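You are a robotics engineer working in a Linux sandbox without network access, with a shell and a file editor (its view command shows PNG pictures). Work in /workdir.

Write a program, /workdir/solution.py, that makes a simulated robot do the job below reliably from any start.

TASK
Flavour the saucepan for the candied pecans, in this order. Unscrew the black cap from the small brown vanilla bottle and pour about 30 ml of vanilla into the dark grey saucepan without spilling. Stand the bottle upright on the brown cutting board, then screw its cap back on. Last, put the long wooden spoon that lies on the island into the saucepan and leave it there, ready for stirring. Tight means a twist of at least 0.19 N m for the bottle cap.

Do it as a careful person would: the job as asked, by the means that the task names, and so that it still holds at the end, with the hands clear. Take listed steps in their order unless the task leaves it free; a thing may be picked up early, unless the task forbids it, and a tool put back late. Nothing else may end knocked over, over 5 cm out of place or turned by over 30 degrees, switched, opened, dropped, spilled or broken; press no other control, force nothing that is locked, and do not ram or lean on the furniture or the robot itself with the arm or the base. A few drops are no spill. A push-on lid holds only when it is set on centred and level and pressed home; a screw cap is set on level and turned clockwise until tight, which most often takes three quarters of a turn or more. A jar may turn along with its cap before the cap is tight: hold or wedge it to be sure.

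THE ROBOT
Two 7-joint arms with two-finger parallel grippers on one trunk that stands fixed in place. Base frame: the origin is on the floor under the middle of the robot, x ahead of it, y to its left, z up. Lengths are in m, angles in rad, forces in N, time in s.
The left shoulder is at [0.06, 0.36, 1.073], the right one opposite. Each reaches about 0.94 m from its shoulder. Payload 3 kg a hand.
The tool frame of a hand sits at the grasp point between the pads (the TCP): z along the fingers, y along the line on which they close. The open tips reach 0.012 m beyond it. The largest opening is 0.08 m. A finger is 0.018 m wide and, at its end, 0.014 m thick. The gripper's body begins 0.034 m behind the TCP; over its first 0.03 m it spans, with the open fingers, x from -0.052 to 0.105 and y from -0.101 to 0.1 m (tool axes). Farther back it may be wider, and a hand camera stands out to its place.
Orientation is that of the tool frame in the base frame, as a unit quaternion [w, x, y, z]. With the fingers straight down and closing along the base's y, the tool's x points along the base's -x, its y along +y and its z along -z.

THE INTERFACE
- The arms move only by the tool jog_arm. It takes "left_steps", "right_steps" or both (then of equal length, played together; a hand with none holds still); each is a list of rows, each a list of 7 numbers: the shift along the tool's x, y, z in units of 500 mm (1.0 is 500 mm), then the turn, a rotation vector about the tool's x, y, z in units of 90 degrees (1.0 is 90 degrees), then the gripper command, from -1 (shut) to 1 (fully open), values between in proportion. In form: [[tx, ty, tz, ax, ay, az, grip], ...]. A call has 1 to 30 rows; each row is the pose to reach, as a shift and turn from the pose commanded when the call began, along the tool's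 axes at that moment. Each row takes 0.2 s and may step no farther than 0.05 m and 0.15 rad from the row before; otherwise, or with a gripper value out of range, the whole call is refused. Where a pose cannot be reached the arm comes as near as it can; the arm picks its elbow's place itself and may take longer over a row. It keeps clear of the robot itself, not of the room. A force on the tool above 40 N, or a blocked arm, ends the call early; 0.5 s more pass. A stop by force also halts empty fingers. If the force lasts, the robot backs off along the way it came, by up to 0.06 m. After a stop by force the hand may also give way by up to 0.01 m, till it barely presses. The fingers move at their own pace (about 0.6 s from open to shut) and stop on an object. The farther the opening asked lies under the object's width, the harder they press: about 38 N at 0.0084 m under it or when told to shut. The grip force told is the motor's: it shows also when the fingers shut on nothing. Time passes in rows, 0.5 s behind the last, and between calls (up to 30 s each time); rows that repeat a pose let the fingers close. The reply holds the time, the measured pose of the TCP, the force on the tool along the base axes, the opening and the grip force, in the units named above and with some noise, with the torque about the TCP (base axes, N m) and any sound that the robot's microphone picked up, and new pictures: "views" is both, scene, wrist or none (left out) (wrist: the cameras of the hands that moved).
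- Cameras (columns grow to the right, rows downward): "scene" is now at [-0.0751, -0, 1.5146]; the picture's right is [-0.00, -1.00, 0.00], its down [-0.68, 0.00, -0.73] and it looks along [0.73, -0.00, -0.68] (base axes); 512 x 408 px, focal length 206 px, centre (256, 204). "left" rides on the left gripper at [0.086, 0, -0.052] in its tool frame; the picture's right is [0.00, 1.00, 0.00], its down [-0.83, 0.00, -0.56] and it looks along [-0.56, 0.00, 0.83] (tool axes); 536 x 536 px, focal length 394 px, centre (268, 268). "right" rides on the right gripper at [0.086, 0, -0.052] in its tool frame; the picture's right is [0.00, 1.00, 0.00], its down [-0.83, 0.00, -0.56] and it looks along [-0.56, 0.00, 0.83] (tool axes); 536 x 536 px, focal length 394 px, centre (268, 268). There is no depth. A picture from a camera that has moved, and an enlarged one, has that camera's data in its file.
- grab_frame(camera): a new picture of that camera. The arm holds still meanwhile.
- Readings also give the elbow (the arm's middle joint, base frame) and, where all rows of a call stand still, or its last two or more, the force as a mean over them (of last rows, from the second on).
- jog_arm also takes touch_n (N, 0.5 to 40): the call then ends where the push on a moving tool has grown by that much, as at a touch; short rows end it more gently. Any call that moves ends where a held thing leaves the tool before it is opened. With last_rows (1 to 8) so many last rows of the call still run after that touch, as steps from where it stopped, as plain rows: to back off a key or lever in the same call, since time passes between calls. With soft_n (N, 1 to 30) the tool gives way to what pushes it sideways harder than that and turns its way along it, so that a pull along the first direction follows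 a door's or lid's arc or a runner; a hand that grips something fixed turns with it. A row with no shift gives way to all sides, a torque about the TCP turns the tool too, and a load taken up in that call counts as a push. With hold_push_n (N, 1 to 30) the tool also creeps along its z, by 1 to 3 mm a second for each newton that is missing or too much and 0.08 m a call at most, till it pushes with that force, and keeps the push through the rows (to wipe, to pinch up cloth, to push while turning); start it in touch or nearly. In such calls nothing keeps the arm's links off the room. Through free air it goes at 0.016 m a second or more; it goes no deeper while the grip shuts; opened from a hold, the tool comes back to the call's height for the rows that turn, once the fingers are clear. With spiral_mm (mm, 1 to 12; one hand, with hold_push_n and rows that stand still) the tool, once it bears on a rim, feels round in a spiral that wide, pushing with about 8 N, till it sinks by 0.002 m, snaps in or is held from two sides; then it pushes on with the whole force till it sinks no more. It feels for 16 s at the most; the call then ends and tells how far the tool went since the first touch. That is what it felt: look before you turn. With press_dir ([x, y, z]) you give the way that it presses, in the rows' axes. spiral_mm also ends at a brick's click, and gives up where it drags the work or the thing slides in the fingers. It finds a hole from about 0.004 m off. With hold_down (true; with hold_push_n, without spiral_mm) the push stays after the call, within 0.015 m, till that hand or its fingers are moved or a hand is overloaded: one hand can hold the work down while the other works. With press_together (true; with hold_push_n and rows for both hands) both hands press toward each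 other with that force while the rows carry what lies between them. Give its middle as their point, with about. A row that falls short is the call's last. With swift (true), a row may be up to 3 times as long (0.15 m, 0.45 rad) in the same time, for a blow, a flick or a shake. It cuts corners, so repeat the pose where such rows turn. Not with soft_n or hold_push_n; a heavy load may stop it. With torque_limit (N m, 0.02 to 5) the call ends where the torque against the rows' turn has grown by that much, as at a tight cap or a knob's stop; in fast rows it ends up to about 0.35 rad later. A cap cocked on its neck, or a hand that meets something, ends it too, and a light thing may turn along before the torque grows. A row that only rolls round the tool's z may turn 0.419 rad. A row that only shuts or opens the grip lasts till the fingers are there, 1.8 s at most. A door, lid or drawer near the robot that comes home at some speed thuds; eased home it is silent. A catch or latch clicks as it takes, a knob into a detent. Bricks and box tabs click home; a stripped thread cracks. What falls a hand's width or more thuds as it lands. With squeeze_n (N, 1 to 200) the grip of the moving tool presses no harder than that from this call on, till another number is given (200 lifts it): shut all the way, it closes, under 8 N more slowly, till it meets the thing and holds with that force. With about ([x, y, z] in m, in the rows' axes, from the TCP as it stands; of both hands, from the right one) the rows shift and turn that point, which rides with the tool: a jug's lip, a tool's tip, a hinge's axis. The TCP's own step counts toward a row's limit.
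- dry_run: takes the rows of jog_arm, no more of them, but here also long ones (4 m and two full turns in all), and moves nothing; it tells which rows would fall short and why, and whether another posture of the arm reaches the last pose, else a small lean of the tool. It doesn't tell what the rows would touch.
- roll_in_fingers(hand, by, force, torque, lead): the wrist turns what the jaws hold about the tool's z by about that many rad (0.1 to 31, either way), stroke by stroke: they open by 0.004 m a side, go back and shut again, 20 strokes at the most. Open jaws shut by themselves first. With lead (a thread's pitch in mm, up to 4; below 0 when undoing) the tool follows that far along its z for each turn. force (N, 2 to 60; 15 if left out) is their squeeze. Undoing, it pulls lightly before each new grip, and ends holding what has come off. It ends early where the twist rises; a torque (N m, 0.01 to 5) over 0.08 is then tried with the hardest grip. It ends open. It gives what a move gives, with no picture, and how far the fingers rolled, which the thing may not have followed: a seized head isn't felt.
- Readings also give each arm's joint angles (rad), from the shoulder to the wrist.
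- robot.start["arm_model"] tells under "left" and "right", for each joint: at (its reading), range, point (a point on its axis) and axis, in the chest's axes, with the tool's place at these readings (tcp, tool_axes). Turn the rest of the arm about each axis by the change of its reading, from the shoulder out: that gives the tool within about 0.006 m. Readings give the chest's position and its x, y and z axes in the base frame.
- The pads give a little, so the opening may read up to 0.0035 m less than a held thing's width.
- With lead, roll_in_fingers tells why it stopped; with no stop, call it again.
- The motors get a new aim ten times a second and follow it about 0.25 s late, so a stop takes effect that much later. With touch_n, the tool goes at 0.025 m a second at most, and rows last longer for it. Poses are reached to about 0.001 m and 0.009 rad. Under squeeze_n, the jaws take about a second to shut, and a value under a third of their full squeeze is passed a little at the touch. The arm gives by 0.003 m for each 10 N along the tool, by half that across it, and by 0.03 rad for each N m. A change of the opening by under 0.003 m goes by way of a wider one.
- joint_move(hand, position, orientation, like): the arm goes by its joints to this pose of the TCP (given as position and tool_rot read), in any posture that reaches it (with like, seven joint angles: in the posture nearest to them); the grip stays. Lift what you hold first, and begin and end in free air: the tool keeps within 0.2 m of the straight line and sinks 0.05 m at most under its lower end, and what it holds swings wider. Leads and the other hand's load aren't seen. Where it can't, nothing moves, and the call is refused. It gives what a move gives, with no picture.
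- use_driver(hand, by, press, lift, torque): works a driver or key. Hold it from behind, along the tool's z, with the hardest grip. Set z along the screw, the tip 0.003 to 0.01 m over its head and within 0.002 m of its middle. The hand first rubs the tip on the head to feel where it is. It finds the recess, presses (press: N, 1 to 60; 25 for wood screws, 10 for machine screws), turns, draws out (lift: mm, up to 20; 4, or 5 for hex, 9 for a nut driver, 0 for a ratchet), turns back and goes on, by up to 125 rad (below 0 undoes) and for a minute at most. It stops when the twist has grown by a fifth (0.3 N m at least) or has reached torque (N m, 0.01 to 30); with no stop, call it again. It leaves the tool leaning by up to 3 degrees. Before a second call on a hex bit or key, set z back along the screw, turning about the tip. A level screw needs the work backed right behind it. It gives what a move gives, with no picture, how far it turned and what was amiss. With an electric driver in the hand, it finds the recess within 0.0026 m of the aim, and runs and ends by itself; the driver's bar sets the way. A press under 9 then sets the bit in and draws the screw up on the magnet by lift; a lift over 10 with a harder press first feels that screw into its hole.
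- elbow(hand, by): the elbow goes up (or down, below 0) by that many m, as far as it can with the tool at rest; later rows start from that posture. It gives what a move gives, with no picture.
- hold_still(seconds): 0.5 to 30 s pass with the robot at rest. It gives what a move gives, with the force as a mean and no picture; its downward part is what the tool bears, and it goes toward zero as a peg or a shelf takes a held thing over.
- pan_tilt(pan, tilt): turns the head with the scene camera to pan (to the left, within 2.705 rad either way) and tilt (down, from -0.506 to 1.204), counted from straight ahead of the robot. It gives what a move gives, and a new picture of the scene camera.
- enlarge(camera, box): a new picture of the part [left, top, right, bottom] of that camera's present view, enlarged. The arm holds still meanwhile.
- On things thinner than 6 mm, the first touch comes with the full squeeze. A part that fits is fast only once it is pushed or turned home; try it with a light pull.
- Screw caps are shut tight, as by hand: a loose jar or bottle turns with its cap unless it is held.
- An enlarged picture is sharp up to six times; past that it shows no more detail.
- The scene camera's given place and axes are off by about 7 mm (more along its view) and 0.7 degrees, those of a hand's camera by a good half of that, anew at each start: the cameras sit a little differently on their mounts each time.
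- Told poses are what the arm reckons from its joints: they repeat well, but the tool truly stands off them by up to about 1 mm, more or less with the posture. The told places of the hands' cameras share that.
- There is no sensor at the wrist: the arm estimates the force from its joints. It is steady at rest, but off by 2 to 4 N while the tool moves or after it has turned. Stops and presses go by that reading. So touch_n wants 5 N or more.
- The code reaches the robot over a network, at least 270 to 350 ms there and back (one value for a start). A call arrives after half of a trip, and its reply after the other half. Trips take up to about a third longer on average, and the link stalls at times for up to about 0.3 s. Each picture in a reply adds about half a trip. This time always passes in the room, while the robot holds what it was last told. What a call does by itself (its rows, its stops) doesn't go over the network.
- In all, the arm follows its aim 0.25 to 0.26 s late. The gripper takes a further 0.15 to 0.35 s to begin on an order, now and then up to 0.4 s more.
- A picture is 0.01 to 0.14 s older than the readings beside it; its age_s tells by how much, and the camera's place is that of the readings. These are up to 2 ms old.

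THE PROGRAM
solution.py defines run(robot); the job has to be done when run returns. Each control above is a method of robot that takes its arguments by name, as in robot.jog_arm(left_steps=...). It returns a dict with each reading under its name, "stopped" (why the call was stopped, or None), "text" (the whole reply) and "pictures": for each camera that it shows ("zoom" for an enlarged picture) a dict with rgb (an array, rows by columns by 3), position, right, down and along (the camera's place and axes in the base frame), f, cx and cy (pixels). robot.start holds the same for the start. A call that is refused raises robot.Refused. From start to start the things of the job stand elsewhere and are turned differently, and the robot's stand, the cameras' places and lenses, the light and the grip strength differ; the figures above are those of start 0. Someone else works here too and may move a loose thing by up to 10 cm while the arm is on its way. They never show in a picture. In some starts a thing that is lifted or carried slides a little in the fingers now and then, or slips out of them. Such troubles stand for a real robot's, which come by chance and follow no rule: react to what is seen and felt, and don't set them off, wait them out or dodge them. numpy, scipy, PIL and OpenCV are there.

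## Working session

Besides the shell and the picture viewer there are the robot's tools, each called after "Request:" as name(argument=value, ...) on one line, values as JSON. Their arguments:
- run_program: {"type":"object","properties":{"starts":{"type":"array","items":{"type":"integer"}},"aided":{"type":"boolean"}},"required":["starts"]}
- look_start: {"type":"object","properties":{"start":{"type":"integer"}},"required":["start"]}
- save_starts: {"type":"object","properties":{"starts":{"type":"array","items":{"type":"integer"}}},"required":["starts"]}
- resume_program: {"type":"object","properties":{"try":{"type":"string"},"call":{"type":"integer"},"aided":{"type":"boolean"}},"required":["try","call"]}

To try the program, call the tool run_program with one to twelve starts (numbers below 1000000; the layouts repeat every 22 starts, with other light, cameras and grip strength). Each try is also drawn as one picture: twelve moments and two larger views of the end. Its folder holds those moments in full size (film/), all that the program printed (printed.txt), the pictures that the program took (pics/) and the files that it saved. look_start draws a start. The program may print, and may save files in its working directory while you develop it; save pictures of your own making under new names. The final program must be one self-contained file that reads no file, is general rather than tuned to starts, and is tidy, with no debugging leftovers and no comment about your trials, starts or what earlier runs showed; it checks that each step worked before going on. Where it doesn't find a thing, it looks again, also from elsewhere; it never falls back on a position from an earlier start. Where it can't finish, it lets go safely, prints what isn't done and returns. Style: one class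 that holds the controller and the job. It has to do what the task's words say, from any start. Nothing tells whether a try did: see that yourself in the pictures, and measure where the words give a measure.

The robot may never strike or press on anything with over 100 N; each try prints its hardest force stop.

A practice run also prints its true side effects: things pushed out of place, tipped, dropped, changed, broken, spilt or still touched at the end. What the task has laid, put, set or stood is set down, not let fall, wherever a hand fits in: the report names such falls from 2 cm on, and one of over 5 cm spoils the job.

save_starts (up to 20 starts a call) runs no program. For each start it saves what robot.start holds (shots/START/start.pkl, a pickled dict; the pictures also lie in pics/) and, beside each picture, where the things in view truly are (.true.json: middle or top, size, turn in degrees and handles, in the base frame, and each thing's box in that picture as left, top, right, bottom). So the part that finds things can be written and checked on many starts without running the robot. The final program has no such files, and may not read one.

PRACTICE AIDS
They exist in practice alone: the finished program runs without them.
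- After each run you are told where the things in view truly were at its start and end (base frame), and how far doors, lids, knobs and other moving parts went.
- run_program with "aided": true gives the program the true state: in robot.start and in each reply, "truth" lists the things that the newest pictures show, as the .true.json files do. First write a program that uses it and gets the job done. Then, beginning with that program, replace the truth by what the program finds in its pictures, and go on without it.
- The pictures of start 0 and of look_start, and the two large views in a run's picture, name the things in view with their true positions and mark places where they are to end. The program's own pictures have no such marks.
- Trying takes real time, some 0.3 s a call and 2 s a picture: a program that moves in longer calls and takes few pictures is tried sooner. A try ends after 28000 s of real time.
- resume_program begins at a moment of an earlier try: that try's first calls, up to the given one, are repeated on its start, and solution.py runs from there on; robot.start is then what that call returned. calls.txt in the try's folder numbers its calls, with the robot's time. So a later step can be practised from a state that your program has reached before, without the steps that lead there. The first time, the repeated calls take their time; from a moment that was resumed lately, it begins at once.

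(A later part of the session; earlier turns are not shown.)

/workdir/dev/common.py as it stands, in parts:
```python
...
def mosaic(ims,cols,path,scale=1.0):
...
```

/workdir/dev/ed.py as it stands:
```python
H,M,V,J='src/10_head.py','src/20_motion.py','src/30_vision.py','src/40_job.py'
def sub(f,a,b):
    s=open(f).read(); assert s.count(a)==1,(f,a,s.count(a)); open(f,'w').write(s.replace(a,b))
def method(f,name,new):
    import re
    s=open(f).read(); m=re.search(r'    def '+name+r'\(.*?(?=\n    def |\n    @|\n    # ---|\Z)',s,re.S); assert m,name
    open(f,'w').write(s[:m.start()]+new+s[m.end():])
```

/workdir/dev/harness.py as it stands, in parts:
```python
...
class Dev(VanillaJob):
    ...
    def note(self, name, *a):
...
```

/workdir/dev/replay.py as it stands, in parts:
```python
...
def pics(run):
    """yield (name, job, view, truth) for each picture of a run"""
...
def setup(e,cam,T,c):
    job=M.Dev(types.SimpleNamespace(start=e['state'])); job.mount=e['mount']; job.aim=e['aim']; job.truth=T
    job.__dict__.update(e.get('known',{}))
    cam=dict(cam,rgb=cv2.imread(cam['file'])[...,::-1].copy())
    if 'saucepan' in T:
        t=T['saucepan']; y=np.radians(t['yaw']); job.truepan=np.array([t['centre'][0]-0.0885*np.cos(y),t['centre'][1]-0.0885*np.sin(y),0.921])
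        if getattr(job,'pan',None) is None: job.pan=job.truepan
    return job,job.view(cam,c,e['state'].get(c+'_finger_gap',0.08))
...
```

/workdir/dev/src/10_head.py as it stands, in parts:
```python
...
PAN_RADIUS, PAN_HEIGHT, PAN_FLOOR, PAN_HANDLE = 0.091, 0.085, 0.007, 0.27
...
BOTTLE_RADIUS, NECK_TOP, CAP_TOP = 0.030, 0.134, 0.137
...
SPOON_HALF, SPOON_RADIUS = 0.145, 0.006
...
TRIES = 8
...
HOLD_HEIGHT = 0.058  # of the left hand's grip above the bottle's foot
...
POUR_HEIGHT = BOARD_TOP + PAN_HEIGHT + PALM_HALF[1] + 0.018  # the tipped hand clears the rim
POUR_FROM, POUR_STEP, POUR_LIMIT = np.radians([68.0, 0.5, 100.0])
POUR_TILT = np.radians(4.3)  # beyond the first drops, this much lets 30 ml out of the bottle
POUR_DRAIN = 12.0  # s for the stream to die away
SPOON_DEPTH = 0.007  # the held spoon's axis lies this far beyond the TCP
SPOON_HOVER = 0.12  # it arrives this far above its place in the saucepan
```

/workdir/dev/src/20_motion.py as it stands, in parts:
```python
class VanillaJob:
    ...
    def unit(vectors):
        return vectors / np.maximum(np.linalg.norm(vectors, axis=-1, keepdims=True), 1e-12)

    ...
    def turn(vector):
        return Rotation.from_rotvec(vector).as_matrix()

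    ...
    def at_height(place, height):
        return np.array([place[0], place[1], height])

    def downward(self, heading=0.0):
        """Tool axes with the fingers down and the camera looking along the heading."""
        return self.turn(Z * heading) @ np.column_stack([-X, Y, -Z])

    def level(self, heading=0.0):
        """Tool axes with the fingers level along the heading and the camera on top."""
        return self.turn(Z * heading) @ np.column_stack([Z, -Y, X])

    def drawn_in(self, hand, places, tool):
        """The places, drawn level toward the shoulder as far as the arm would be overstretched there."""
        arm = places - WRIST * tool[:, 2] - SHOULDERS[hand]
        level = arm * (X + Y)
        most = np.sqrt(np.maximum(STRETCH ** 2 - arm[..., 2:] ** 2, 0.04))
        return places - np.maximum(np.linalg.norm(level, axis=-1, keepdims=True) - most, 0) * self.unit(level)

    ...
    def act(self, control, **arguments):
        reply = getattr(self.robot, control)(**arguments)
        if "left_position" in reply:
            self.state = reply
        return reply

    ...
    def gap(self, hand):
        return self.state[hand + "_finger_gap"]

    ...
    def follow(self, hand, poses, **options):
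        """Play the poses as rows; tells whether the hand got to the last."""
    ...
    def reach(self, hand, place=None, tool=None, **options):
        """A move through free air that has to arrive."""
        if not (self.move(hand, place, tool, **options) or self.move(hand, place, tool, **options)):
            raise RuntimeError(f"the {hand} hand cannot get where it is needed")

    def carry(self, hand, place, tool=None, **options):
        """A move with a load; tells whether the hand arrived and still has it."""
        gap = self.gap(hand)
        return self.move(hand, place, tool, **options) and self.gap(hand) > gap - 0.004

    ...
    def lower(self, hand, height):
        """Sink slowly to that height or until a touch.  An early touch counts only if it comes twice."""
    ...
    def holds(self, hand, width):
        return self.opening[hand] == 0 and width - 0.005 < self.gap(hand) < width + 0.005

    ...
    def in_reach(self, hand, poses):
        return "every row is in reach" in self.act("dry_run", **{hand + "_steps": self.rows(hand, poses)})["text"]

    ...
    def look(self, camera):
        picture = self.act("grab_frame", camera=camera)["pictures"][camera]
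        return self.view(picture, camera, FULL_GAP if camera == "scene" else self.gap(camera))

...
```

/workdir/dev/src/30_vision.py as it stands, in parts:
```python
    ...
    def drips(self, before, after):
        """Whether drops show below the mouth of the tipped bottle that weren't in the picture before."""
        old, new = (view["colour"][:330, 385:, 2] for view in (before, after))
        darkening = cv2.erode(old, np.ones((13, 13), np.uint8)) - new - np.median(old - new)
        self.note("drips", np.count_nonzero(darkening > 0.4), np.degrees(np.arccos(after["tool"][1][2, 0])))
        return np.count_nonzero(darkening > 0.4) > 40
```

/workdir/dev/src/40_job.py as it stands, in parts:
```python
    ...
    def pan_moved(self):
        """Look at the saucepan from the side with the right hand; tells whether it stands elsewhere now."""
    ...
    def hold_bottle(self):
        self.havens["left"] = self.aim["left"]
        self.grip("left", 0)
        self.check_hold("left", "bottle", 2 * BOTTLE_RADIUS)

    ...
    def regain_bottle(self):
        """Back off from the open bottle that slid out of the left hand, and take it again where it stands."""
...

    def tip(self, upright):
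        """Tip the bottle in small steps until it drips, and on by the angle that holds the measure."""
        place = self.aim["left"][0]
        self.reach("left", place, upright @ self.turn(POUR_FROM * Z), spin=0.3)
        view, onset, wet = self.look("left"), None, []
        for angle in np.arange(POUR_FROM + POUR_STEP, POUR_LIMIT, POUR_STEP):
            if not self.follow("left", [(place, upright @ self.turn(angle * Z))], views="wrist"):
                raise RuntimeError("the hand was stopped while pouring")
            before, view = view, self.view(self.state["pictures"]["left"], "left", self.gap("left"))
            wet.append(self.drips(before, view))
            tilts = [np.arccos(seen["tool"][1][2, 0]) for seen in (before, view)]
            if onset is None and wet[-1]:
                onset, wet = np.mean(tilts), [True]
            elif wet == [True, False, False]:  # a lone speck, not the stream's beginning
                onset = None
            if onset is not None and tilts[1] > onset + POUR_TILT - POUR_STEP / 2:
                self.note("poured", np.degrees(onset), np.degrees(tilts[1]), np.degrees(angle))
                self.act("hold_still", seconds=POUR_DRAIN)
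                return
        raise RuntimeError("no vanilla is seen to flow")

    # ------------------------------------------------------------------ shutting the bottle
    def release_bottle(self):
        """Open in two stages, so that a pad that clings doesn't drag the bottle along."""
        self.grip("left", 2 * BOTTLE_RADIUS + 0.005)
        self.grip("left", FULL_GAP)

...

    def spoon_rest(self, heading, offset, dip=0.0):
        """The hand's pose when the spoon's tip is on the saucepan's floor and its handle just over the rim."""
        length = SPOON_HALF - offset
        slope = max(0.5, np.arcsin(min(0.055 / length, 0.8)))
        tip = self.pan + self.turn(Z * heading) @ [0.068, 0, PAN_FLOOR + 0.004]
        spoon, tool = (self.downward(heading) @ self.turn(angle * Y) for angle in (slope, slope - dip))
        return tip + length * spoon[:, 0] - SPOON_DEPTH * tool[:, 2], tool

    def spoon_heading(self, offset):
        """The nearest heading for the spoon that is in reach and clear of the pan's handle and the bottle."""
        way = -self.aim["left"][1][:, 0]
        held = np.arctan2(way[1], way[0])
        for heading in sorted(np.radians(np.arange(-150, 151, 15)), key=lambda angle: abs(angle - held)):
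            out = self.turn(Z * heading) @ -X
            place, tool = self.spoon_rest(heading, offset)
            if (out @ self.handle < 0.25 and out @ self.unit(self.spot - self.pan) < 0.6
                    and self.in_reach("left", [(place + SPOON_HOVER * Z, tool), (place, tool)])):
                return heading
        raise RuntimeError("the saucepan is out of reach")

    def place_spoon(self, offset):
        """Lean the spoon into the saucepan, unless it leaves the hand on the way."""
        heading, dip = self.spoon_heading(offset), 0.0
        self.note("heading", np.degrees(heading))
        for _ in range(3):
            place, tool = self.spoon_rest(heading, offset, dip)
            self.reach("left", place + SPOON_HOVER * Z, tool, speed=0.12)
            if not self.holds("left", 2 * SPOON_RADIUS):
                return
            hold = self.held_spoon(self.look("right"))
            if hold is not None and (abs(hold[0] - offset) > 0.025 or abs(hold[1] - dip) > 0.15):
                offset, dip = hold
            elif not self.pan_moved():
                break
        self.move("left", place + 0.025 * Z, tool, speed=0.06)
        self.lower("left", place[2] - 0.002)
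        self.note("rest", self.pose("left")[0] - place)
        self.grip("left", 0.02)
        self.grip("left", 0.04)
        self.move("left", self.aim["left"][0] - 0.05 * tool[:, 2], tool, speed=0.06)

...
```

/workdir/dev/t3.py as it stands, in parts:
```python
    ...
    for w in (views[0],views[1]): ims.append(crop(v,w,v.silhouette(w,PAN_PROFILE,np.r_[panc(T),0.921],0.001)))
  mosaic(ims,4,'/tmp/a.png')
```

```bash
cd /workdir/dev; ./sum 21 poured tight heading offset| cut -c1-420; ./ev 021_start21 68 91 | grep -v true | cut -c1-260
```

```text
021_start0 127 [68]poured 76.5848 81.2377 81.0 [87]tight 4.537 [103]offset -0.065 0.0141 Stopped: the saucepan is out of reach. Not done: putting the spoon into the saucepan.
021_start2 146 [71]poured 78.1709 82.5373 82.5 stand_b[74]short left [ 0.0002 -0.0003  0.0001]  stand_b[75]short left [ 0.     -0.0002 -0.0004]  stand_b[76]short left [-0.0007 -0.0012  0.0004]  stand_b[77]short left [ 0.0001 -0.0012  0.0006]  stand_b[78]short left [0.     0.0001 0.0001]  stand_b[79]short left [-0.0008 -0.0012 -0.0003]  stand_b[81]short left [ 0.0145 -0.002   0.0001]  [98]tight 4.537 [114]offset -0.04
021_start4 127 [68]poured 76.6701 80.8541 81.0 stand_b[71]short left [-0.0002 -0.0004 -0.0002]  stand_b[72]short left [ 0.0005 -0.001   0.0005]  stand_b[73]short left [-0.0012 -0.0014  0.0005]  stand_b[74]short left [ 0.0004 -0.0008  0.0005]  stand_b[76]short left [ 0.0124 -0.0015 -0.0008]  [93]tight 4.52 [109]offset -0.06 0.0134 [116]heading -75.0 
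021_start7 129 [68]poured 76.8935 81.0956 81.0 screw_c[84]stopped in row 3 (right hand): it sank and bears again, or is held from two sides; the com [89]tight 4.537 [105]offset -0.01 0.0247 Stopped: the saucepan is out of reach. Not done: putting the spoon into the saucepan.
021_start8 126 [69]poured 77.3667 81.6186 81.5 stand_b[72]short left [0.     0.0006 0.0002]  stand_b[73]short left [ 0.0003 -0.0025  0.0012]  stand_b[75]short left [ 0.0128 -0.0014  0.0007]  [92]tight 4.52 [108]offset -0.07 0.0127 [115]heading 15.0 
021_start9 122 [69]poured 77.197 81.3587 81.5 [88]tight 4.904 [104]offset -0.01 0.0315 [111]heading 15.0 
021_start10 133 [70]poured 77.6572 81.8408 82.0 stand_b[73]short left [-0.0002 -0.0004  0.0005]  stand_b[74]short left [-0.0006 -0.001   0.    ]  stand_b[75]short left [ 0.0004 -0.001   0.0002]  stand_b[76]short left [-0.0004 -0.0016  0.0001]  stand_b[77]short left [ 0.0002 -0.001   0.0004]  stand_b[78]short left [-0.0006 -0.0011  0.0003]  stand_b[80]short left [ 0.0124 -0.0014  0.0002]  screw_c[94]stopped in row 3 (
021_start11 127 [69]poured 77.2543 81.4288 81.5 [88]tight 4.52 [104]offset -0.045 0.0143 [116]heading -60.0 
021_start12 129 [68]poured 76.8259 81.019 81.0 screw_c[84]stopped in row 3 (right hand): it sank and bears again, or is held from two sides; the com [89]tight 4.52 [105]offset -0.045 0.0131 Stopped: the saucepan is out of reach. Not done: putting the spoon into the saucepan.
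021_start15 128 [71]poured 77.8179 82.4123 82.5 screw_c[87]stopped in row 3 (right hand): it sank and bears again, or is held from two sides; the com [94]tight 6.177 [110]offset -0.05 0.0151 [117]heading 15.0 
021_start18 122 [67]poured 76.3804 80.4955 80.5 screw_c[83]stopped in row 3 (right hand): it sank and bears again, or is held from two sides; the com [88]tight 4.52 [104]offset -0.035 0.016 [111]heading -105.0 
021_start21 91 [68]poured 76.9173 81.1753 81.0 stand_b[71]short left [ 0.0002 -0.0001 -0.0006]  stand_b[72]short left [-0.0006 -0.0008 -0.0003]  stand_b[73]short left [ 0.0001 -0.0012  0.0008]  stand_b[74]short left [ 0.0004 -0.0008  0.0011]  stand_b[75]short left [-0.0009 -0.0013  0.0006]  stand_b[76]short left [ 0.0001 -0.0008  0.0003]  stand_b[77]short left [-0.0001 -0.0002  0.0004]  stand_b[78]short left [ 0.0002
[68] t=130.1 jog_arm {left_steps: 1,views: wrist} p=[0.592,0.3507,1.1271] gap=0.0581 F=[1.5,-1.9,-4.6] Tz=-0.07
   # drips 2499 81.1753
   # poured 76.9173 81.1753 81.0
[69] t=143.1 hold_still {seconds: 12.0}
[70] t=148.6 jog_arm {left_steps: 23} p=[0.5919,0.35,1.1268] gap=0.0581 F=[1.9,0.3,-3.2] Tz=-0.2
   # STEP stand_bottle
[71] t=150.7 jog_arm {left_steps: 7} p=[0.5918,0.3502,1.1264] gap=0.0581 F=[1.6,-0.1,-4.5] Tz=-0.25 left hand out of reach,approached as far as the arm can: row 6 (row 6: joint 5 at its end (1 is at the shoulder); short by 0.001 m and 0.087 rad)
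[72] t=152.3 jog_arm {left_steps: 4} p=[0.5912,0.3494,1.1261] gap=0.0581 F=[1.1,-1.8,-4.5] Tz=-0.07 left hand out of reach,approached as far as the arm can: row 3 (row 3: joint 5 at its end (1 is at the shoulder); short by 0.001 m and 0.087 rad)
[73] t=153.8 jog_arm {left_steps: 4} p=[0.5913,0.3482,1.1269] gap=0.0581 F=[1.5,-0.3,-4.9] Tz=-0.31 left hand out of reach,approached as far as the arm can: row 3 (row 3: joint 5 at its end (1 is at the shoulder); short by 0.002 m and 0.07 rad)
[74] t=155.2 jog_arm {left_steps: 4} p=[0.5917,0.3474,1.128] gap=0.0581 F=[1.6,0.2,-4.4] Tz=-0.16 left hand out of reach,approached as far as the arm can: row 3 (row 3: joint 5 at its end (1 is at the shoulder); short by 0.002 m and 0.07 rad)
[75] t=156.7 jog_arm {left_steps: 4} p=[0.5908,0.3461,1.1286] gap=0.0581 F=[1.5,1.5,-5.0] Tz=-0.48 left hand out of reach,approached as far as the arm can: row 3 (row 3: joint 5 at its end (1 is at the shoulder); short by 0.001 m and 0.07 rad)
[76] t=158.1 jog_arm {left_steps: 4} p=[0.5909,0.3453,1.1289] gap=0.0581 F=[0.4,0.4,-4.6] Tz=-0.37 left hand out of reach,approached as far as the arm can: row 3 (row 3: joint 5 at its end (1 is at the shoulder); short by 0.001 m and 0.052 rad)
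[77] t=159.5 jog_arm {left_steps: 4} p=[0.5908,0.3451,1.1293] gap=0.0581 F=[0.6,-0.5,-5.3] Tz=-0.21 left hand out of reach,approached as far as the arm can: row 3 (row 3: joint 5 at its end (1 is at the shoulder); short by 0.001 m and 0.07 rad)
[78] t=160.9 jog_arm {left_steps: 4} p=[0.591,0.344,1.1295] gap=0.0581 F=[0.1,-0.9,-4.8] Tz=-0.26 left hand out of reach,approached as far as the arm can: row 3 (row 3: joint 5 at its end (1 is at the shoulder); short by 0.001 m and 0.052 rad)
[79] t=164.2 jog_arm {right_steps: 12} p=[0.4904,-0.0657,1.3045] gap=0.0296 F=[1.4,1.5,-2.4] Tz=-0.35
[80] t=171.1 jog_arm {right_steps: 30} p=[0.4903,-0.066,0.962] gap=0.0296 F=[0.2,1.2,-2.5] Tz=-0.28
[81] t=172.3 jog_arm {right_steps: 2} p=[0.4904,-0.0661,0.95] gap=0.0296 F=[1.5,-0.3,-1.4] Tz=-0.27
[82] t=175.4 jog_arm {right_steps: 11,touch_n: 7} p=[0.4909,-0.0657,0.9298] gap=0.0296 F=[-0.4,1.8,1.2] Tz=-0.01
[83] t=176.9 jog_arm {right_steps: 1} p=[0.491,-0.0657,0.9298] gap=0.0496 F=[-1.4,2.8,1.4] Tz=0.01
[84] t=179.8 jog_arm {right_steps: 10} p=[0.4905,-0.066,1.0202] gap=0.0496 F=[-1.3,-0.8,0.8] Tz=0.03
[85] t=181.8 jog_arm {right_steps: 6} p=[0.4911,-0.0666,1.1646] gap=0.0496 F=[0.5,-1.0,-2.4] Tz=0.04
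[86] t=187.6 jog_arm {left_steps: 25} p=[0.5709,0.0743,1.1301] gap=0.0581 F=[1.0,-1.6,-3.4] Tz=-0.2
[87] t=191.1 jog_arm {left_steps: 13} p=[0.5706,0.0733,1.0] gap=0.0581 F=[1.1,2.1,-5.4] Tz=-0.37
[88] t=194.1 jog_arm {left_steps: 11,touch_n: 7} p=[0.5709,0.0739,0.9795] gap=0.0581 F=[-1.4,-1.7,-2.0] Tz=0.07
[89] t=195.6 jog_arm {left_steps: 1} p=[0.571,0.0741,0.9796] gap=0.0781 F=[-2.0,-2.4,1.3] Tz=0.13
[90] t=198.3 jog_arm {left_steps: 9} p=[0.501,0.0742,0.9998] gap=0.0781 F=[0.2,0.4,0.7] Tz=-0.03
[91] t=200.5 jog_arm {left_steps: 7} p=[0.5008,0.0745,1.1658] gap=0.0781 F=[0.8,-2.6,-0.4] Tz=0.09
```

```bash
cd /workdir/dev; for s in 0 2 4 7 8 9 10 11 12 15 18 21; do echo -n "$s: "; grep '# drips' ../runs/021_start$s/dev.txt | tail -14 | awk '{printf "%.1f:%d ",$4,$3}'; grep -A1 'views' ../runs/021_start$s/dev.txt | grep true | tail -1 | cut -c12-55; done; for s in 0 7 12; do ./ev 021_start$s 108 118 | grep -v true | sed 's/.*dry_run//' | cut -c1-330; done
```

```text
0: 74.5:0 75.2:5 75.2:0 75.8:0 76.2:0 76.9:227 77.3:453 78.0:438 78.4:143 79.0:2382 79.5:1127 80.2:2443 80.6:181 81.2:1374  bottle [0.749, 0.19, 1.128] y-151 t81 | sau
2: 76.0:0 76.4:0 77.1:0 77.5:0 78.0:1 78.4:144 79.0:2406 79.5:1366 80.1:4009 80.6:2074 81.0:1226 81.6:625 82.1:3077 82.5:882  bottle [0.691, 0.295, 1.128] y-165 t82 | sa
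4: 74.5:6 75.0:0 75.5:2 76.0:0 76.4:0 76.9:203 77.5:1102 78.0:487 78.4:1964 78.9:466 79.5:1713 79.9:802 80.4:2659 80.9:100  bottle [0.697, 0.293, 1.128] y80 t81 | sauc
7: 74.6:0 75.2:0 75.5:0 76.1:0 76.6:0 77.2:475 77.6:1008 78.0:748 78.5:241 79.1:1288 79.6:626 80.1:1831 80.5:2936 81.1:186  bottle [0.745, 0.245, 1.128] y138 t81 | sau
8: 75.1:0 75.6:0 76.0:0 76.7:0 77.1:0 77.6:341 78.1:682 78.6:1501 79.0:2358 79.6:2286 80.1:3681 80.6:3845 81.0:293 81.6:2474  bottle [0.749, 0.293, 1.128] y-158 t81 | sa
9: 75.0:0 75.4:0 75.9:0 76.5:0 77.0:0 77.4:410 77.9:127 78.5:2459 78.9:988 79.4:2296 79.8:2496 80.5:2927 80.9:1324 81.4:2412  bottle [0.497, 0.243, 1.128] y-153 t81 | sa
10: 75.5:0 75.9:0 76.5:8 77.0:0 77.4:0 77.9:518 78.3:32 78.9:1694 79.4:409 79.9:381 80.3:1248 80.8:704 81.4:1299 81.8:1443  bottle [0.698, 0.292, 1.128] y-106 t82 | sa
11: 74.9:0 75.5:0 75.9:0 76.6:0 77.0:0 77.5:558 78.1:33 78.5:825 79.0:2 79.6:519 80.1:3457 80.7:318 81.0:967 81.4:413  bottle [0.746, 0.245, 1.128] y29 t81 | sauc
12: 74.6:0 75.0:0 75.7:0 76.1:0 76.5:0 77.2:155 77.6:207 78.1:496 78.4:1469 79.1:3129 79.5:1591 80.0:2018 80.6:2494 81.0:1073  bottle [0.745, 0.191, 1.129] y-166 t81 | sa
15: 75.7:1 76.7:180 76.7:0 77.3:0 78.3:1037 78.2:541 78.9:1502 79.3:413 80.0:2140 80.6:2986 81.1:632 81.3:1050 81.7:469 82.4:852  bottle [0.695, 0.245, 1.128] y28 t83 | sauc
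18: 74.1:0 74.7:0 75.1:0 75.6:3 76.0:0 76.7:272 77.1:0 77.7:517 78.3:618 78.7:1965 79.2:1381 79.4:2737 79.8:2353 80.5:2455  bottle [0.69, 0.193, 1.128] y-147 t81 | sau
21: 74.6:0 75.1:0 75.6:0 76.1:0 76.6:0 76.6:0 77.2:792 77.7:462 78.6:2446 79.0:1944 79.5:2425 80.1:3059 80.5:3043 81.2:2499  bottle [0.595, 0.342, 1.128] y-140 t81 | sa
[108] t=245.6 jog_arm {left_steps: 1} p=[0.595,0.2016,0.9284] gap=0.0107 F=[0.0,1.1,-0.4] Tz=-0.04
[109] t=248.8 jog_arm {left_steps: 12} p=[0.5951,0.2017,1.0831] gap=0.0107 F=[0.9,0.5,-1.5] Tz=-0.16
 {left_steps: 2} left hand would fall short: row 1 (row 1: the arm is stretched; short by 0.007 m and 0.017 rad; another posture of the arm reaches the last pose)
 {left_steps: 2} left hand would fall short: row 1 (row 1: the arm is stretched; short by 0.008 m and 0.017 rad; another posture of the arm reaches the last pose)
 {left_steps: 2} left hand would fall short: row 1 (row 1: the arm is stretched; short by 0.008 m and 0.017 rad; another posture of the arm reaches the last pose)
 {left_steps: 2} left hand would fall short: row 1 (row 1: the arm is stretched; short by 0.009 m and 0.035 rad; another posture of the arm reaches the last pose)
 {left_steps: 2} left hand would fall short: row 1 (row 1: the arm is stretched; short by 0.008 m and 0.017 rad; another posture of the arm reaches the last pose)
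 {left_steps: 2} left hand would fall short: row 1 (row 1: the arm is stretched; short by 0.01 m and 0.07 rad; another posture of the arm reaches the last pose)
 {left_steps: 2} left hand would fall short: row 1 (row 1: the arm is stretched; short by 0.012 m and 0.035 rad; another posture of the arm reaches the last pose)
 {left_steps: 2} left hand would fall short: row 1,2 (row 1: the arm is stretched; short by 0.012 m and 0.087 rad; another posture of the arm reaches the last pose)
 {left_steps: 2} left hand would fall short: row 1 (row 1: the arm is stretched; short by 0.016 m and 0.07 rad; another posture of the arm reaches the last pose)
[108] t=255.6 jog_arm {left_steps: 14,touch_n: 7} p=[0.5778,0.0379,0.9274] gap=0.0351 F=[0.0,1.4,0.3] Tz=0.01 stopped in row 14 (left hand): the force on the tool changed by as much as was asked; 
[109] t=256.6 jog_arm {left_steps: 1} p=[0.5778,0.0381,0.9283] gap=0.0351 F=[0.6,1.7,-0.8] Tz=-0.08
[110] t=258.1 jog_arm {left_steps: 1} p=[0.5778,0.0381,0.9283] gap=0.0107 F=[0.7,1.4,-0.9] Tz=-0.14
[111] t=261.3 jog_arm {left_steps: 12} p=[0.5777,0.0381,1.0832] gap=0.0107 F=[-0.5,1.7,-2.6] Tz=-0.29
 {left_steps: 2} left hand would fall short: row 1,2 (row 1: the arm is stretched; short by 0.025 m and 0.175 rad; another posture of the arm reaches the last pose)
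 {left_steps: 2} left hand would fall short: row 1,2 (row 1: the arm is stretched; short by 0.033 m and 0.262 rad; another posture of the arm reaches the last pose)
 {left_steps: 2} left hand would fall short: row 1,2 (row 1: the arm is stretched; short by 0.042 m and 0.367 rad; another posture of the arm reaches the last pose)
 {left_steps: 2} left hand would fall short: row 1,2 (row 1: the arm is stretched; short by 0.051 m and 0.454 rad; another posture of the arm reaches the last pose)
 {left_steps: 2} left hand would fall short: row 1,2 (row 1: the arm is stretched; short by 0.058 m and 0.559 rad; another posture of the arm reaches the last pose)
 {left_steps: 2} left hand would fall short: row 1,2 (row 1: the arm is stretched; short by 0.065 m and 0.646 rad; another posture of the arm reaches the last pose)
 {left_steps: 2} left hand would fall short: row 1 (row 1: the arm is stretched; short by 0.062 m and 0.628 rad; another posture of the arm reaches the last pose)
[108] t=251.7 jog_arm {left_steps: 14,touch_n: 7} p=[0.5999,0.0312,0.9272] gap=0.0352 F=[-1.4,0.2,6.3] Tz=-0.05
[109] t=252.7 jog_arm {left_steps: 1} p=[0.6,0.0313,0.9279] gap=0.0351 F=[1.7,-1.1,0.1] Tz=-0.09
[110] t=254.1 jog_arm {left_steps: 1} p=[0.6001,0.0313,0.9281] gap=0.0106 F=[1.8,-1.5,-0.1] Tz=-0.07
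[111] t=257.4 jog_arm {left_steps: 12} p=[0.6,0.0312,1.0832] gap=0.0106 F=[1.7,-0.3,-1.3] Tz=-0.35
 {left_steps: 2} left hand would fall short: row 1,2 (row 1: the arm is stretched; short by 0.014 m and 0.14 rad; another posture of the arm reaches the last pose)
 {left_steps: 2} left hand would fall short: row 1,2 (row 1: the arm is stretched; short by 0.02 m and 0.227 rad; another posture of the arm reaches the last pose)
 {left_steps: 2} left hand would fall short: row 1,2 (row 1: the arm is stretched; short by 0.029 m and 0.332 rad; another posture of the arm reaches the last pose)
 {left_steps: 2} left hand would fall short: row 1,2 (row 1: the arm is stretched; short by 0.038 m and 0.436 rad; another posture of the arm reaches the last pose)
 {left_steps: 2} left hand would fall short: row 1,2 (row 1: the arm is stretched; short by 0.052 m and 0.593 rad; another posture of the arm reaches the last pose)
 {left_steps: 2} left hand would fall short: row 1,2 (row 1: the arm is stretched; short by 0.068 m and 0.768 rad; another posture of the arm reaches the last pose)
 {left_steps: 2} left hand would fall short: row 1 (row 1: the arm is stretched; short by 0.088 m and 1.012 rad; another posture of the arm reaches the last pose)
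```

```bash
cd /workdir/dev; cat > onset.py <<'E'
import sys,glob,re,numpy as np
for r in sys.argv[1:]:
  for d in sorted(glob.glob(f'/workdir/runs/{int(r):03d}_*'),key=lambda d:int(d.split('start')[-1])):
    rows=[];t=None;gap=None
    for l in open(d+'/dev.txt'):
        m=re.search(r'true: bottle \[.*?\] y\S+ t(\S+)',l)
        if m: t=float(m.group(1))
        if 'views' in l: gap=re.search(r'gap=(\S+)',l).group(1)
        if '# drips' in l: w=l.split(); rows.append((float(w[3]),int(w[2]),t if t else np.nan))
    if not rows: continue
    a=np.array(rows); off=np.mean(a[:,2]-a[:,0]); wet=a[a[:,1]>25,0]
    est=np.median(wet[:3]-[0,.6,1.15])
    print(d.split('/')[-1],gap,f'off {off:.2f} first {wet[0]:.1f} est {est:.2f} | true first {wet[0]+off:.2f} est {est+off:.2f} final {a[-1,0]+off:.2f}')
E
python3 onset.py 20 21
```

```text
020_start2 0.0592 off 0.07 first 77.0 est 77.00 | true first 77.06 est 77.06 final 81.15
020_start4 0.0588 off 0.22 first 77.0 est 76.88 | true first 77.25 est 77.10 final 81.24
020_start6 0.0592 off -0.03 first 77.0 est 76.82 | true first 76.93 est 76.79 final 81.01
020_start7 0.0593 off 1.20 first 76.1 est 76.01 | true first 77.30 est 77.21 final 81.38
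020_start8 0.0593 off -0.33 first 77.1 est 76.91 | true first 76.75 est 76.58 final 80.68
020_start9 0.0592 off -0.10 first 77.5 est 77.37 | true first 77.39 est 77.27 final 81.36
020_start18 0.0581 off -0.23 first 77.1 est 77.13 | true first 76.90 est 76.90 final 81.07
021_start0 0.0581 off -0.23 first 76.9 est 76.82 | true first 76.69 est 76.59 final 81.01
021_start2 0.0592 off -0.32 first 78.4 est 78.38 | true first 78.05 est 78.05 final 82.22
021_start4 0.0588 off 0.09 first 76.9 est 76.89 | true first 77.00 est 76.98 final 80.94
021_start7 0.0593 off -0.32 first 77.2 est 76.96 | true first 76.89 est 76.64 final 80.77
021_start8 0.0594 off -0.36 first 77.6 est 77.48 | true first 77.23 est 77.12 final 81.26
021_start9 0.0592 off -0.07 first 77.4 est 77.32 | true first 77.35 est 77.26 final 81.29
021_start10 0.0588 off -0.13 first 77.9 est 77.80 | true first 77.76 est 77.67 final 81.71
021_start11 0.0583 off 0.02 first 77.5 est 77.47 | true first 77.49 est 77.49 final 81.45
021_start12 0.0589 off 0.07 first 77.2 est 77.00 | true first 77.23 est 77.07 final 81.09
021_start15 0.0592 off 0.11 first 76.7 est 77.09 | true first 76.79 est 77.19 final 82.52
021_start18 0.0581 off 0.10 first 76.7 est 77.06 | true first 76.84 est 77.16 final 80.59
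021_start21 0.0581 off 0.11 first 77.2 est 77.23 | true first 77.34 est 77.34 final 81.29
```

```bash
cd /workdir/dev; cat > q.py <<'E'
from replay import *
ims=[]
for n,e,cam,T,c in pics('021_start2'):
    if e['step']=='pour' and c=='left':
        job,v=setup(e,cam,T,c); t=np.degrees(np.arccos(v['tool'][1][2,0]))
        if 76.2<t<78.7 or t>82.3:
            im=v['rgb'][:400,200:].copy(); im=(255*(im/255)**0.6).astype(np.uint8); cv2.putText(im,f'{t:.1f}',(5,20),0,.6,(255,255,0),1); ims.append(im)
mosaic(ims,6,'/tmp/a.png',0.7)
E
python3 q.py
```

```text
(no output)
```

View /tmp/a.png

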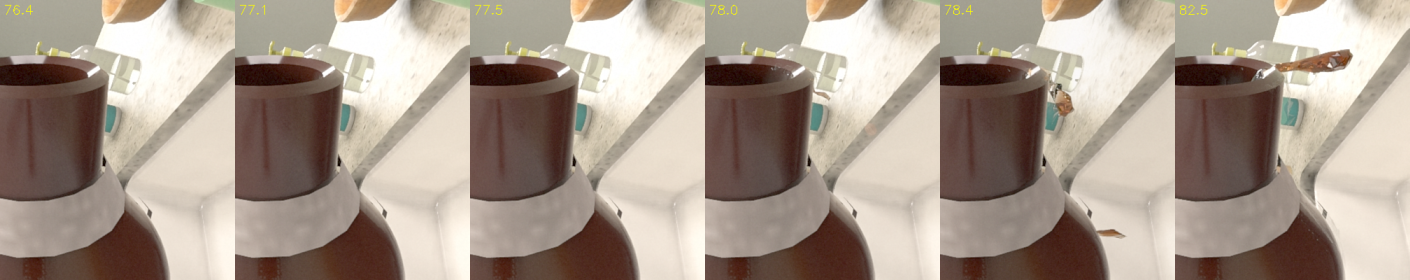

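```bash
cd /workdir/dev; python3 - <<'E'
from ed import *
method(J,'tip','''    def tip(self, upright):
        """Tip the bottle in small steps until it drips, and on by the angle that holds the measure."""
        place = self.aim["left"][0]
        self.reach("left", place, upright @ self.turn(POUR_FROM * Z), spin=0.3)
        view, wet = self.look("left"), []
        for angle in np.arange(POUR_FROM + POUR_STEP, POUR_LIMIT, POUR_STEP):
            if not self.follow("left", [(place, upright @ self.turn(angle * Z))], views="wrist"):
                raise RuntimeError("the hand was stopped while pouring")
            before, view = view, self.view(self.state["pictures"]["left"], "left", self.gap("left"))
            tilt = np.arccos(view["tool"][1][2, 0])
            if self.drips(before, view):
                wet.append(tilt)
            if len(wet) < 3:
                continue
            onset = np.median(wet[:3] - POUR_STEP * np.arange(3))  # a lone speck or a missed drop doesn't count
            if tilt > onset + POUR_TILT - POUR_STEP / 2:
                self.note("poured", np.degrees(onset), np.degrees(tilt), np.degrees(angle))
                self.act("hold_still", seconds=POUR_DRAIN)
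                return
        raise RuntimeError("no vanilla is seen to flow")
''')
sub(V,"darkening > 0.4) > 40","darkening > 0.4) > 25")
method(J,'stand_bottle','''    def lower_bottle(self):
        """Carry the upright bottle over its spot and down onto the board; tells whether the hand still has it."""
        grasp = self.spot + HOLD_HEIGHT * Z
        start, tool = self.aim["left"]
        height = max(start[2] - 0.02, grasp[2] + 0.025)
        way = [(self.at_height(start, height), tool)] if height > start[2] else []
        way += [(self.at_height(grasp, height), self.level()), (grasp + 0.025 * Z, self.level())]
        if not all(self.carry("left", *pose, speed=0.08) for pose in way):
            return False
        self.lower("left", grasp[2] - 0.001)
        return self.holds("left", 2 * BOTTLE_RADIUS)

    def stand_bottle(self):
        """Set the bottle down, let it settle on its foot and hold it again."""
        for _ in range(TRIES):
            if not self.holds("left", 2 * BOTTLE_RADIUS):
                self.regain_bottle()
            if self.lower_bottle():
                break
        else:
            raise RuntimeError("the bottle does not get to the board")
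        self.release_bottle()
        self.reach("left", self.spot + HOLD_HEIGHT * Z, self.level())
        self.hold_bottle()
''')
method(J,'spoon_rest','''    def spoon_rest(self, heading, offset, dip=0.0):
        """Where the hand arrives over the saucepan, and its place and axes once the spoon leans on floor and rim."""
        length = SPOON_HALF - offset
        slope = max(0.5, np.arcsin(min(0.055 / length, 0.8)))
        tip = self.pan + self.turn(Z * heading) @ [0.068, 0, PAN_FLOOR + 0.004]
        spoon, tool = (self.downward(heading) @ self.turn(angle * Y) for angle in (slope, slope - dip))
        place = tip + length * spoon[:, 0] - SPOON_DEPTH * tool[:, 2]
        return self.drawn_in("left", place + SPOON_HOVER * Z, tool), place, tool
''')
method(J,'spoon_heading','''    def spoon_heading(self, offset):
        """The nearest heading for the spoon that is in reach and clear of the pan's handle and the bottle."""
        way = -self.aim["left"][1][:, 0]
        held = np.arctan2(way[1], way[0])
        for heading in sorted(np.radians(np.arange(-165, 166, 15)), key=lambda angle: abs(angle - held)):
            out = self.turn(Z * heading) @ -X
            hover, place, tool = self.spoon_rest(heading, offset)
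            if (out @ self.handle < 0.75 and out @ self.unit(self.spot - self.pan) < 0.6
                    and np.linalg.norm((hover - place)[:2]) < 0.04
                    and self.in_reach("left", [(hover, tool), (place, tool)])):
                return heading
        raise RuntimeError("the saucepan is out of reach")
''')
sub(J,'''            place, tool = self.spoon_rest(heading, offset, dip)
            self.reach("left", place + SPOON_HOVER * Z, tool, speed=0.12)''','''            hover, place, tool = self.spoon_rest(heading, offset, dip)
            self.reach("left", hover, tool, speed=0.12)''')
E
cat > x1.py <<'E'
class T(Dev):
    """Pours onto the board, so that the report measures the amount."""
    def pour(self):
        upright = self.level(0.2)
        self.pan_moved()
        for _ in range(4):
            if self.carry("left", self.at_height(self.spot + 0.03 * Y, POUR_HEIGHT), upright, speed=0.08): break
            self.stand_bottle()
        self.tip(upright)
        self.reach("left", tool=upright, spin=0.35)
JOB = T
E
./build x1.py
```

```text
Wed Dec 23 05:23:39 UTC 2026
```

Request:
run_program(starts=[0,7,12,20,21,1,3,5,17,19], aided=true)

```text
start 0: the program ran to its end; ended at 301 s after 142 calls; force stops 0; side effects: spilled 33 ml or g; something was spilt; picture: runs/022_start0/film.png
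truly, at the start (base frame, m): vanilla bottle middle [0.687, -0.226, 0.982], turned -179.0 degrees; saucepan middle [0.798, 0.039, 0.988], turned -80.0 degrees; cutting board top [0.822, 0.056, 0.921], turned 90.0 degrees; wooden spoon middle [0.6, 0.139, 0.921], turned -85.0 degrees; bottle cap middle [0.687, -0.226, 1.044], turned -179.0 degrees
truly, at the end (base frame, m): vanilla bottle middle [0.724, -0.079, 0.988], turned -180.0 degrees; saucepan middle [0.798, 0.039, 0.988], turned -80.0 degrees; cutting board top [0.822, 0.056, 0.921], turned 90.0 degrees; wooden spoon middle [0.785, 0.181, 0.995], turned -90.0 degrees; bottle cap middle [0.724, -0.079, 1.05], turned -124.0 degrees
truly, parts that move: island top drawer slides from 0 (shut) to 390 (open) mm: 0 at the start, 0 to 0 on the way, 0 at the end

start 7: the program ran to its end; ended at 292 s after 132 calls; force stops 0; side effects: spilled 36 ml or g; something was spilt; picture: runs/022_start7/film.png
truly, at the start (base frame, m): vanilla bottle middle [0.747, -0.241, 0.982], turned 93.0 degrees; saucepan middle [0.798, 0.089, 0.988], turned -80.0 degrees; cutting board top [0.822, 0.106, 0.921], turned 90.0 degrees; wooden spoon middle [0.579, 0.048, 0.921], turned 90.0 degrees; bottle cap middle [0.747, -0.241, 1.044], turned 93.0 degrees; bag of pecans middle [0.66, -0.415, 0.97]
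truly, at the end (base frame, m): vanilla bottle middle [0.719, -0.021, 0.988], turned 94.0 degrees; saucepan middle [0.798, 0.091, 0.988], turned -80.0 degrees; cutting board top [0.822, 0.106, 0.921], turned 90.0 degrees; wooden spoon middle [0.756, 0.219, 0.992], turned -58.0 degrees; bottle cap middle [0.719, -0.021, 1.05], turned 152.0 degrees
truly, parts that move: island top drawer slides from 0 (shut) to 390 (open) mm: 0 at the start, 0 to 0 on the way, 0 at the end

start 12: the program ran to its end; ended at 313 s after 143 calls; force stops 0; side effects: spilled 26 ml or g; something was spilt; picture: runs/022_start12/film.png
truly, at the start (base frame, m): vanilla bottle middle [0.733, -0.229, 0.982], turned 117.0 degrees; saucepan middle [0.798, 0.039, 0.988], turned -80.0 degrees; cutting board top [0.822, 0.056, 0.921], turned 90.0 degrees; wooden spoon middle [0.6, 0.08, 0.921], turned 90.0 degrees; bottle cap middle [0.733, -0.229, 1.044], turned 117.0 degrees; bag of pecans middle [0.66, -0.465, 0.97]
truly, at the end (base frame, m): vanilla bottle middle [0.718, -0.078, 0.988], turned 128.0 degrees; saucepan middle [0.798, 0.039, 0.988], turned -80.0 degrees; cutting board top [0.822, 0.056, 0.921], turned 90.0 degrees; wooden spoon middle [0.754, 0.169, 0.993], turned -60.0 degrees; bottle cap middle [0.718, -0.078, 1.05], turned 173.0 degrees
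truly, parts that move: island top drawer slides from 0 (shut) to 390 (open) mm: 0 at the start, 0 to 0 on the way, 0 at the end

start 20: the program ran to its end; ended at 270 s after 117 calls; force stops 0; side effects: spilled 27 ml or g; something was spilt; picture: runs/022_start20/film.png
truly, at the start (base frame, m): vanilla bottle middle [0.69, -0.271, 0.982], turned 78.0 degrees; saucepan middle [0.798, 0.089, 0.988], turned -80.0 degrees; cutting board top [0.822, 0.106, 0.921], turned 90.0 degrees; wooden spoon middle [0.578, 0.291, 0.921], turned -95.0 degrees; bottle cap middle [0.69, -0.271, 1.044], turned 78.0 degrees
truly, at the end (base frame, m): vanilla bottle middle [0.719, -0.022, 0.988], turned 77.0 degrees; saucepan middle [0.799, 0.091, 0.988], turned -79.0 degrees; cutting board top [0.822, 0.106, 0.921], turned 90.0 degrees; wooden spoon middle [0.78, 0.227, 0.993], turned -89.0 degrees; bottle cap middle [0.719, -0.022, 1.05], turned 134.0 degrees
truly, parts that move: island top drawer slides from 0 (shut) to 390 (open) mm: 0 at the start, 0 to 0 on the way, 0 at the end

start 21: the program ran to its end; ended at 290 s after 130 calls; force stops 0; side effects: spilled 32 ml or g; something was spilt; picture: runs/022_start21/film.png
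truly, at the start (base frame, m): vanilla bottle middle [0.62, -0.271, 0.982], turned -128.0 degrees; saucepan middle [0.648, 0.189, 0.988], turned -80.0 degrees; cutting board top [0.672, 0.206, 0.921], turned 90.0 degrees; wooden spoon middle [0.455, 0.182, 0.921], turned -82.0 degrees; bottle cap middle [0.62, -0.271, 1.044], turned -128.0 degrees; bag of pecans middle [0.51, -0.315, 0.97]
truly, at the end (base frame, m): vanilla bottle middle [0.571, 0.077, 0.988], turned -130.0 degrees; saucepan middle [0.648, 0.189, 0.988], turned -80.0 degrees; cutting board top [0.672, 0.206, 0.921], turned 90.0 degrees; wooden spoon middle [0.619, 0.328, 0.995], turned -76.0 degrees; bottle cap middle [0.571, 0.077, 1.05], turned -72.0 degrees
truly, parts that move: island top drawer slides from 0 (shut) to 390 (open) mm: 0 at the start, 0 to 0 on the way, 0 at the end

start 1: the program ran to its end; ended at 267 s after 117 calls; force stops 0; side effects: spilled 27 ml or g; something was spilt; picture: runs/022_start1/film.png
truly, at the start (base frame, m): vanilla bottle middle [0.733, -0.29, 0.982], turned 4.0 degrees; saucepan middle [0.748, 0.139, 0.988], turned -80.0 degrees; cutting board top [0.772, 0.156, 0.921], turned 90.0 degrees; wooden spoon middle [0.538, 0.113, 0.921], turned -81.0 degrees; bottle cap middle [0.733, -0.29, 1.044], turned 4.0 degrees; bag of pecans middle [0.61, -0.365, 0.97]
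truly, at the end (base frame, m): vanilla bottle middle [0.67, 0.037, 0.988], turned 0.0 degrees; saucepan middle [0.748, 0.14, 0.988], turned -80.0 degrees; cutting board top [0.772, 0.156, 0.921], turned 90.0 degrees; wooden spoon middle [0.722, 0.275, 0.993], turned -76.0 degrees; bottle cap middle [0.67, 0.037, 1.05], turned 58.0 degrees
truly, parts that move: island top drawer slides from 0 (shut) to 390 (open) mm: 0 at the start, 0 to 0 on the way, 0 at the end

start 3: the program ran to its end; ended at 267 s after 121 calls; force stops 0; side effects: spilled 37 ml or g; something was spilt; picture: runs/022_start3/film.png
truly, at the start (base frame, m): vanilla bottle middle [0.53, -0.287, 0.982], turned -70.0 degrees; saucepan middle [0.698, 0.089, 0.988], turned -80.0 degrees; cutting board top [0.722, 0.106, 0.921], turned 90.0 degrees; wooden spoon middle [0.479, 0.231, 0.921], turned -94.0 degrees; bottle cap middle [0.53, -0.287, 1.044], turned -71.0 degrees
truly, at the end (base frame, m): vanilla bottle middle [0.621, -0.024, 0.988], turned -71.0 degrees; saucepan middle [0.699, 0.09, 0.988], turned -80.0 degrees; cutting board top [0.722, 0.106, 0.921], turned 90.0 degrees; wooden spoon middle [0.681, 0.227, 0.993], turned -89.0 degrees; bottle cap middle [0.621, -0.024, 1.05], turned -14.0 degrees
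truly, parts that move: island top drawer slides from 0 (shut) to 390 (open) mm: 0 at the start, 0 to 0 on the way, 0 at the end

start 5: the program ran to its end; ended at 270 s after 118 calls; force stops 0; side effects: spilled 34 ml or g; something was spilt; picture: runs/022_start5/film.png
truly, at the start (base frame, m): vanilla bottle middle [0.708, -0.226, 0.982], turned 159.0 degrees; saucepan middle [0.748, 0.089, 0.988], turned -80.0 degrees; cutting board top [0.772, 0.106, 0.921], turned 90.0 degrees; wooden spoon middle [0.554, 0.117, 0.921], turned 83.0 degrees; bottle cap middle [0.708, -0.226, 1.044], turned 159.0 degrees; bag of pecans middle [0.61, -0.415, 0.97]
truly, at the end (base frame, m): vanilla bottle middle [0.67, -0.023, 0.988], turned 161.0 degrees; saucepan middle [0.746, 0.09, 0.988], turned -81.0 degrees; cutting board top [0.772, 0.106, 0.921], turned 90.0 degrees; wooden spoon middle [0.683, 0.168, 0.993], turned 13.0 degrees; bottle cap middle [0.67, -0.023, 1.05], turned -146.0 degrees
truly, parts that move: island top drawer slides from 0 (shut) to 390 (open) mm: 0 at the start, 0 to 0 on the way, 0 at the end

start 17: the program ran to its end; ended at 276 s after 121 calls; force stops 0; side effects: spilled 37 ml or g; something was spilt; picture: runs/022_start17/film.png
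truly, at the start (base frame, m): vanilla bottle middle [0.556, -0.224, 0.982], turned 164.0 degrees; saucepan middle [0.748, 0.039, 0.988], turned -80.0 degrees; cutting board top [0.772, 0.056, 0.921], turned 90.0 degrees; wooden spoon middle [0.527, 0.124, 0.921], turned -85.0 degrees; bottle cap middle [0.556, -0.224, 1.044], turned 164.0 degrees
truly, at the end (base frame, m): vanilla bottle middle [0.666, -0.075, 0.988], turned 164.0 degrees; saucepan middle [0.748, 0.039, 0.988], turned -80.0 degrees; cutting board top [0.772, 0.056, 0.921], turned 90.0 degrees; wooden spoon middle [0.729, 0.18, 0.995], turned -90.0 degrees; bottle cap middle [0.666, -0.075, 1.05], turned -139.0 degrees
truly, parts that move: island top drawer slides from 0 (shut) to 390 (open) mm: 0 at the start, 0 to 0 on the way, 0 at the end

start 19: the program ran to its end; ended at 261 s after 118 calls; force stops 0; side effects: spilled 30 ml or g; something was spilt; picture: runs/022_start19/film.png
truly, at the start (base frame, m): vanilla bottle middle [0.555, -0.072, 0.982], turned 114.0 degrees; saucepan middle [0.748, 0.139, 0.988], turned -80.0 degrees; cutting board top [0.772, 0.156, 0.921], turned 90.0 degrees; wooden spoon middle [0.55, 0.18, 0.921], turned 90.0 degrees; bottle cap middle [0.555, -0.072, 1.044], turned 114.0 degrees; bag of pecans middle [0.61, -0.365, 0.97]
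truly, at the end (base frame, m): vanilla bottle middle [0.676, 0.024, 0.988], turned 111.0 degrees; saucepan middle [0.748, 0.139, 0.988], turned -80.0 degrees; cutting board top [0.772, 0.156, 0.921], turned 90.0 degrees; wooden spoon middle [0.685, 0.214, 0.993], turned 14.0 degrees; bottle cap middle [0.676, 0.024, 1.05], turned 171.0 degrees
truly, parts that move: island top drawer slides from 0 (shut) to 390 (open) mm: 0 at the start, 0 to 0 on the way, 0 at the end
```

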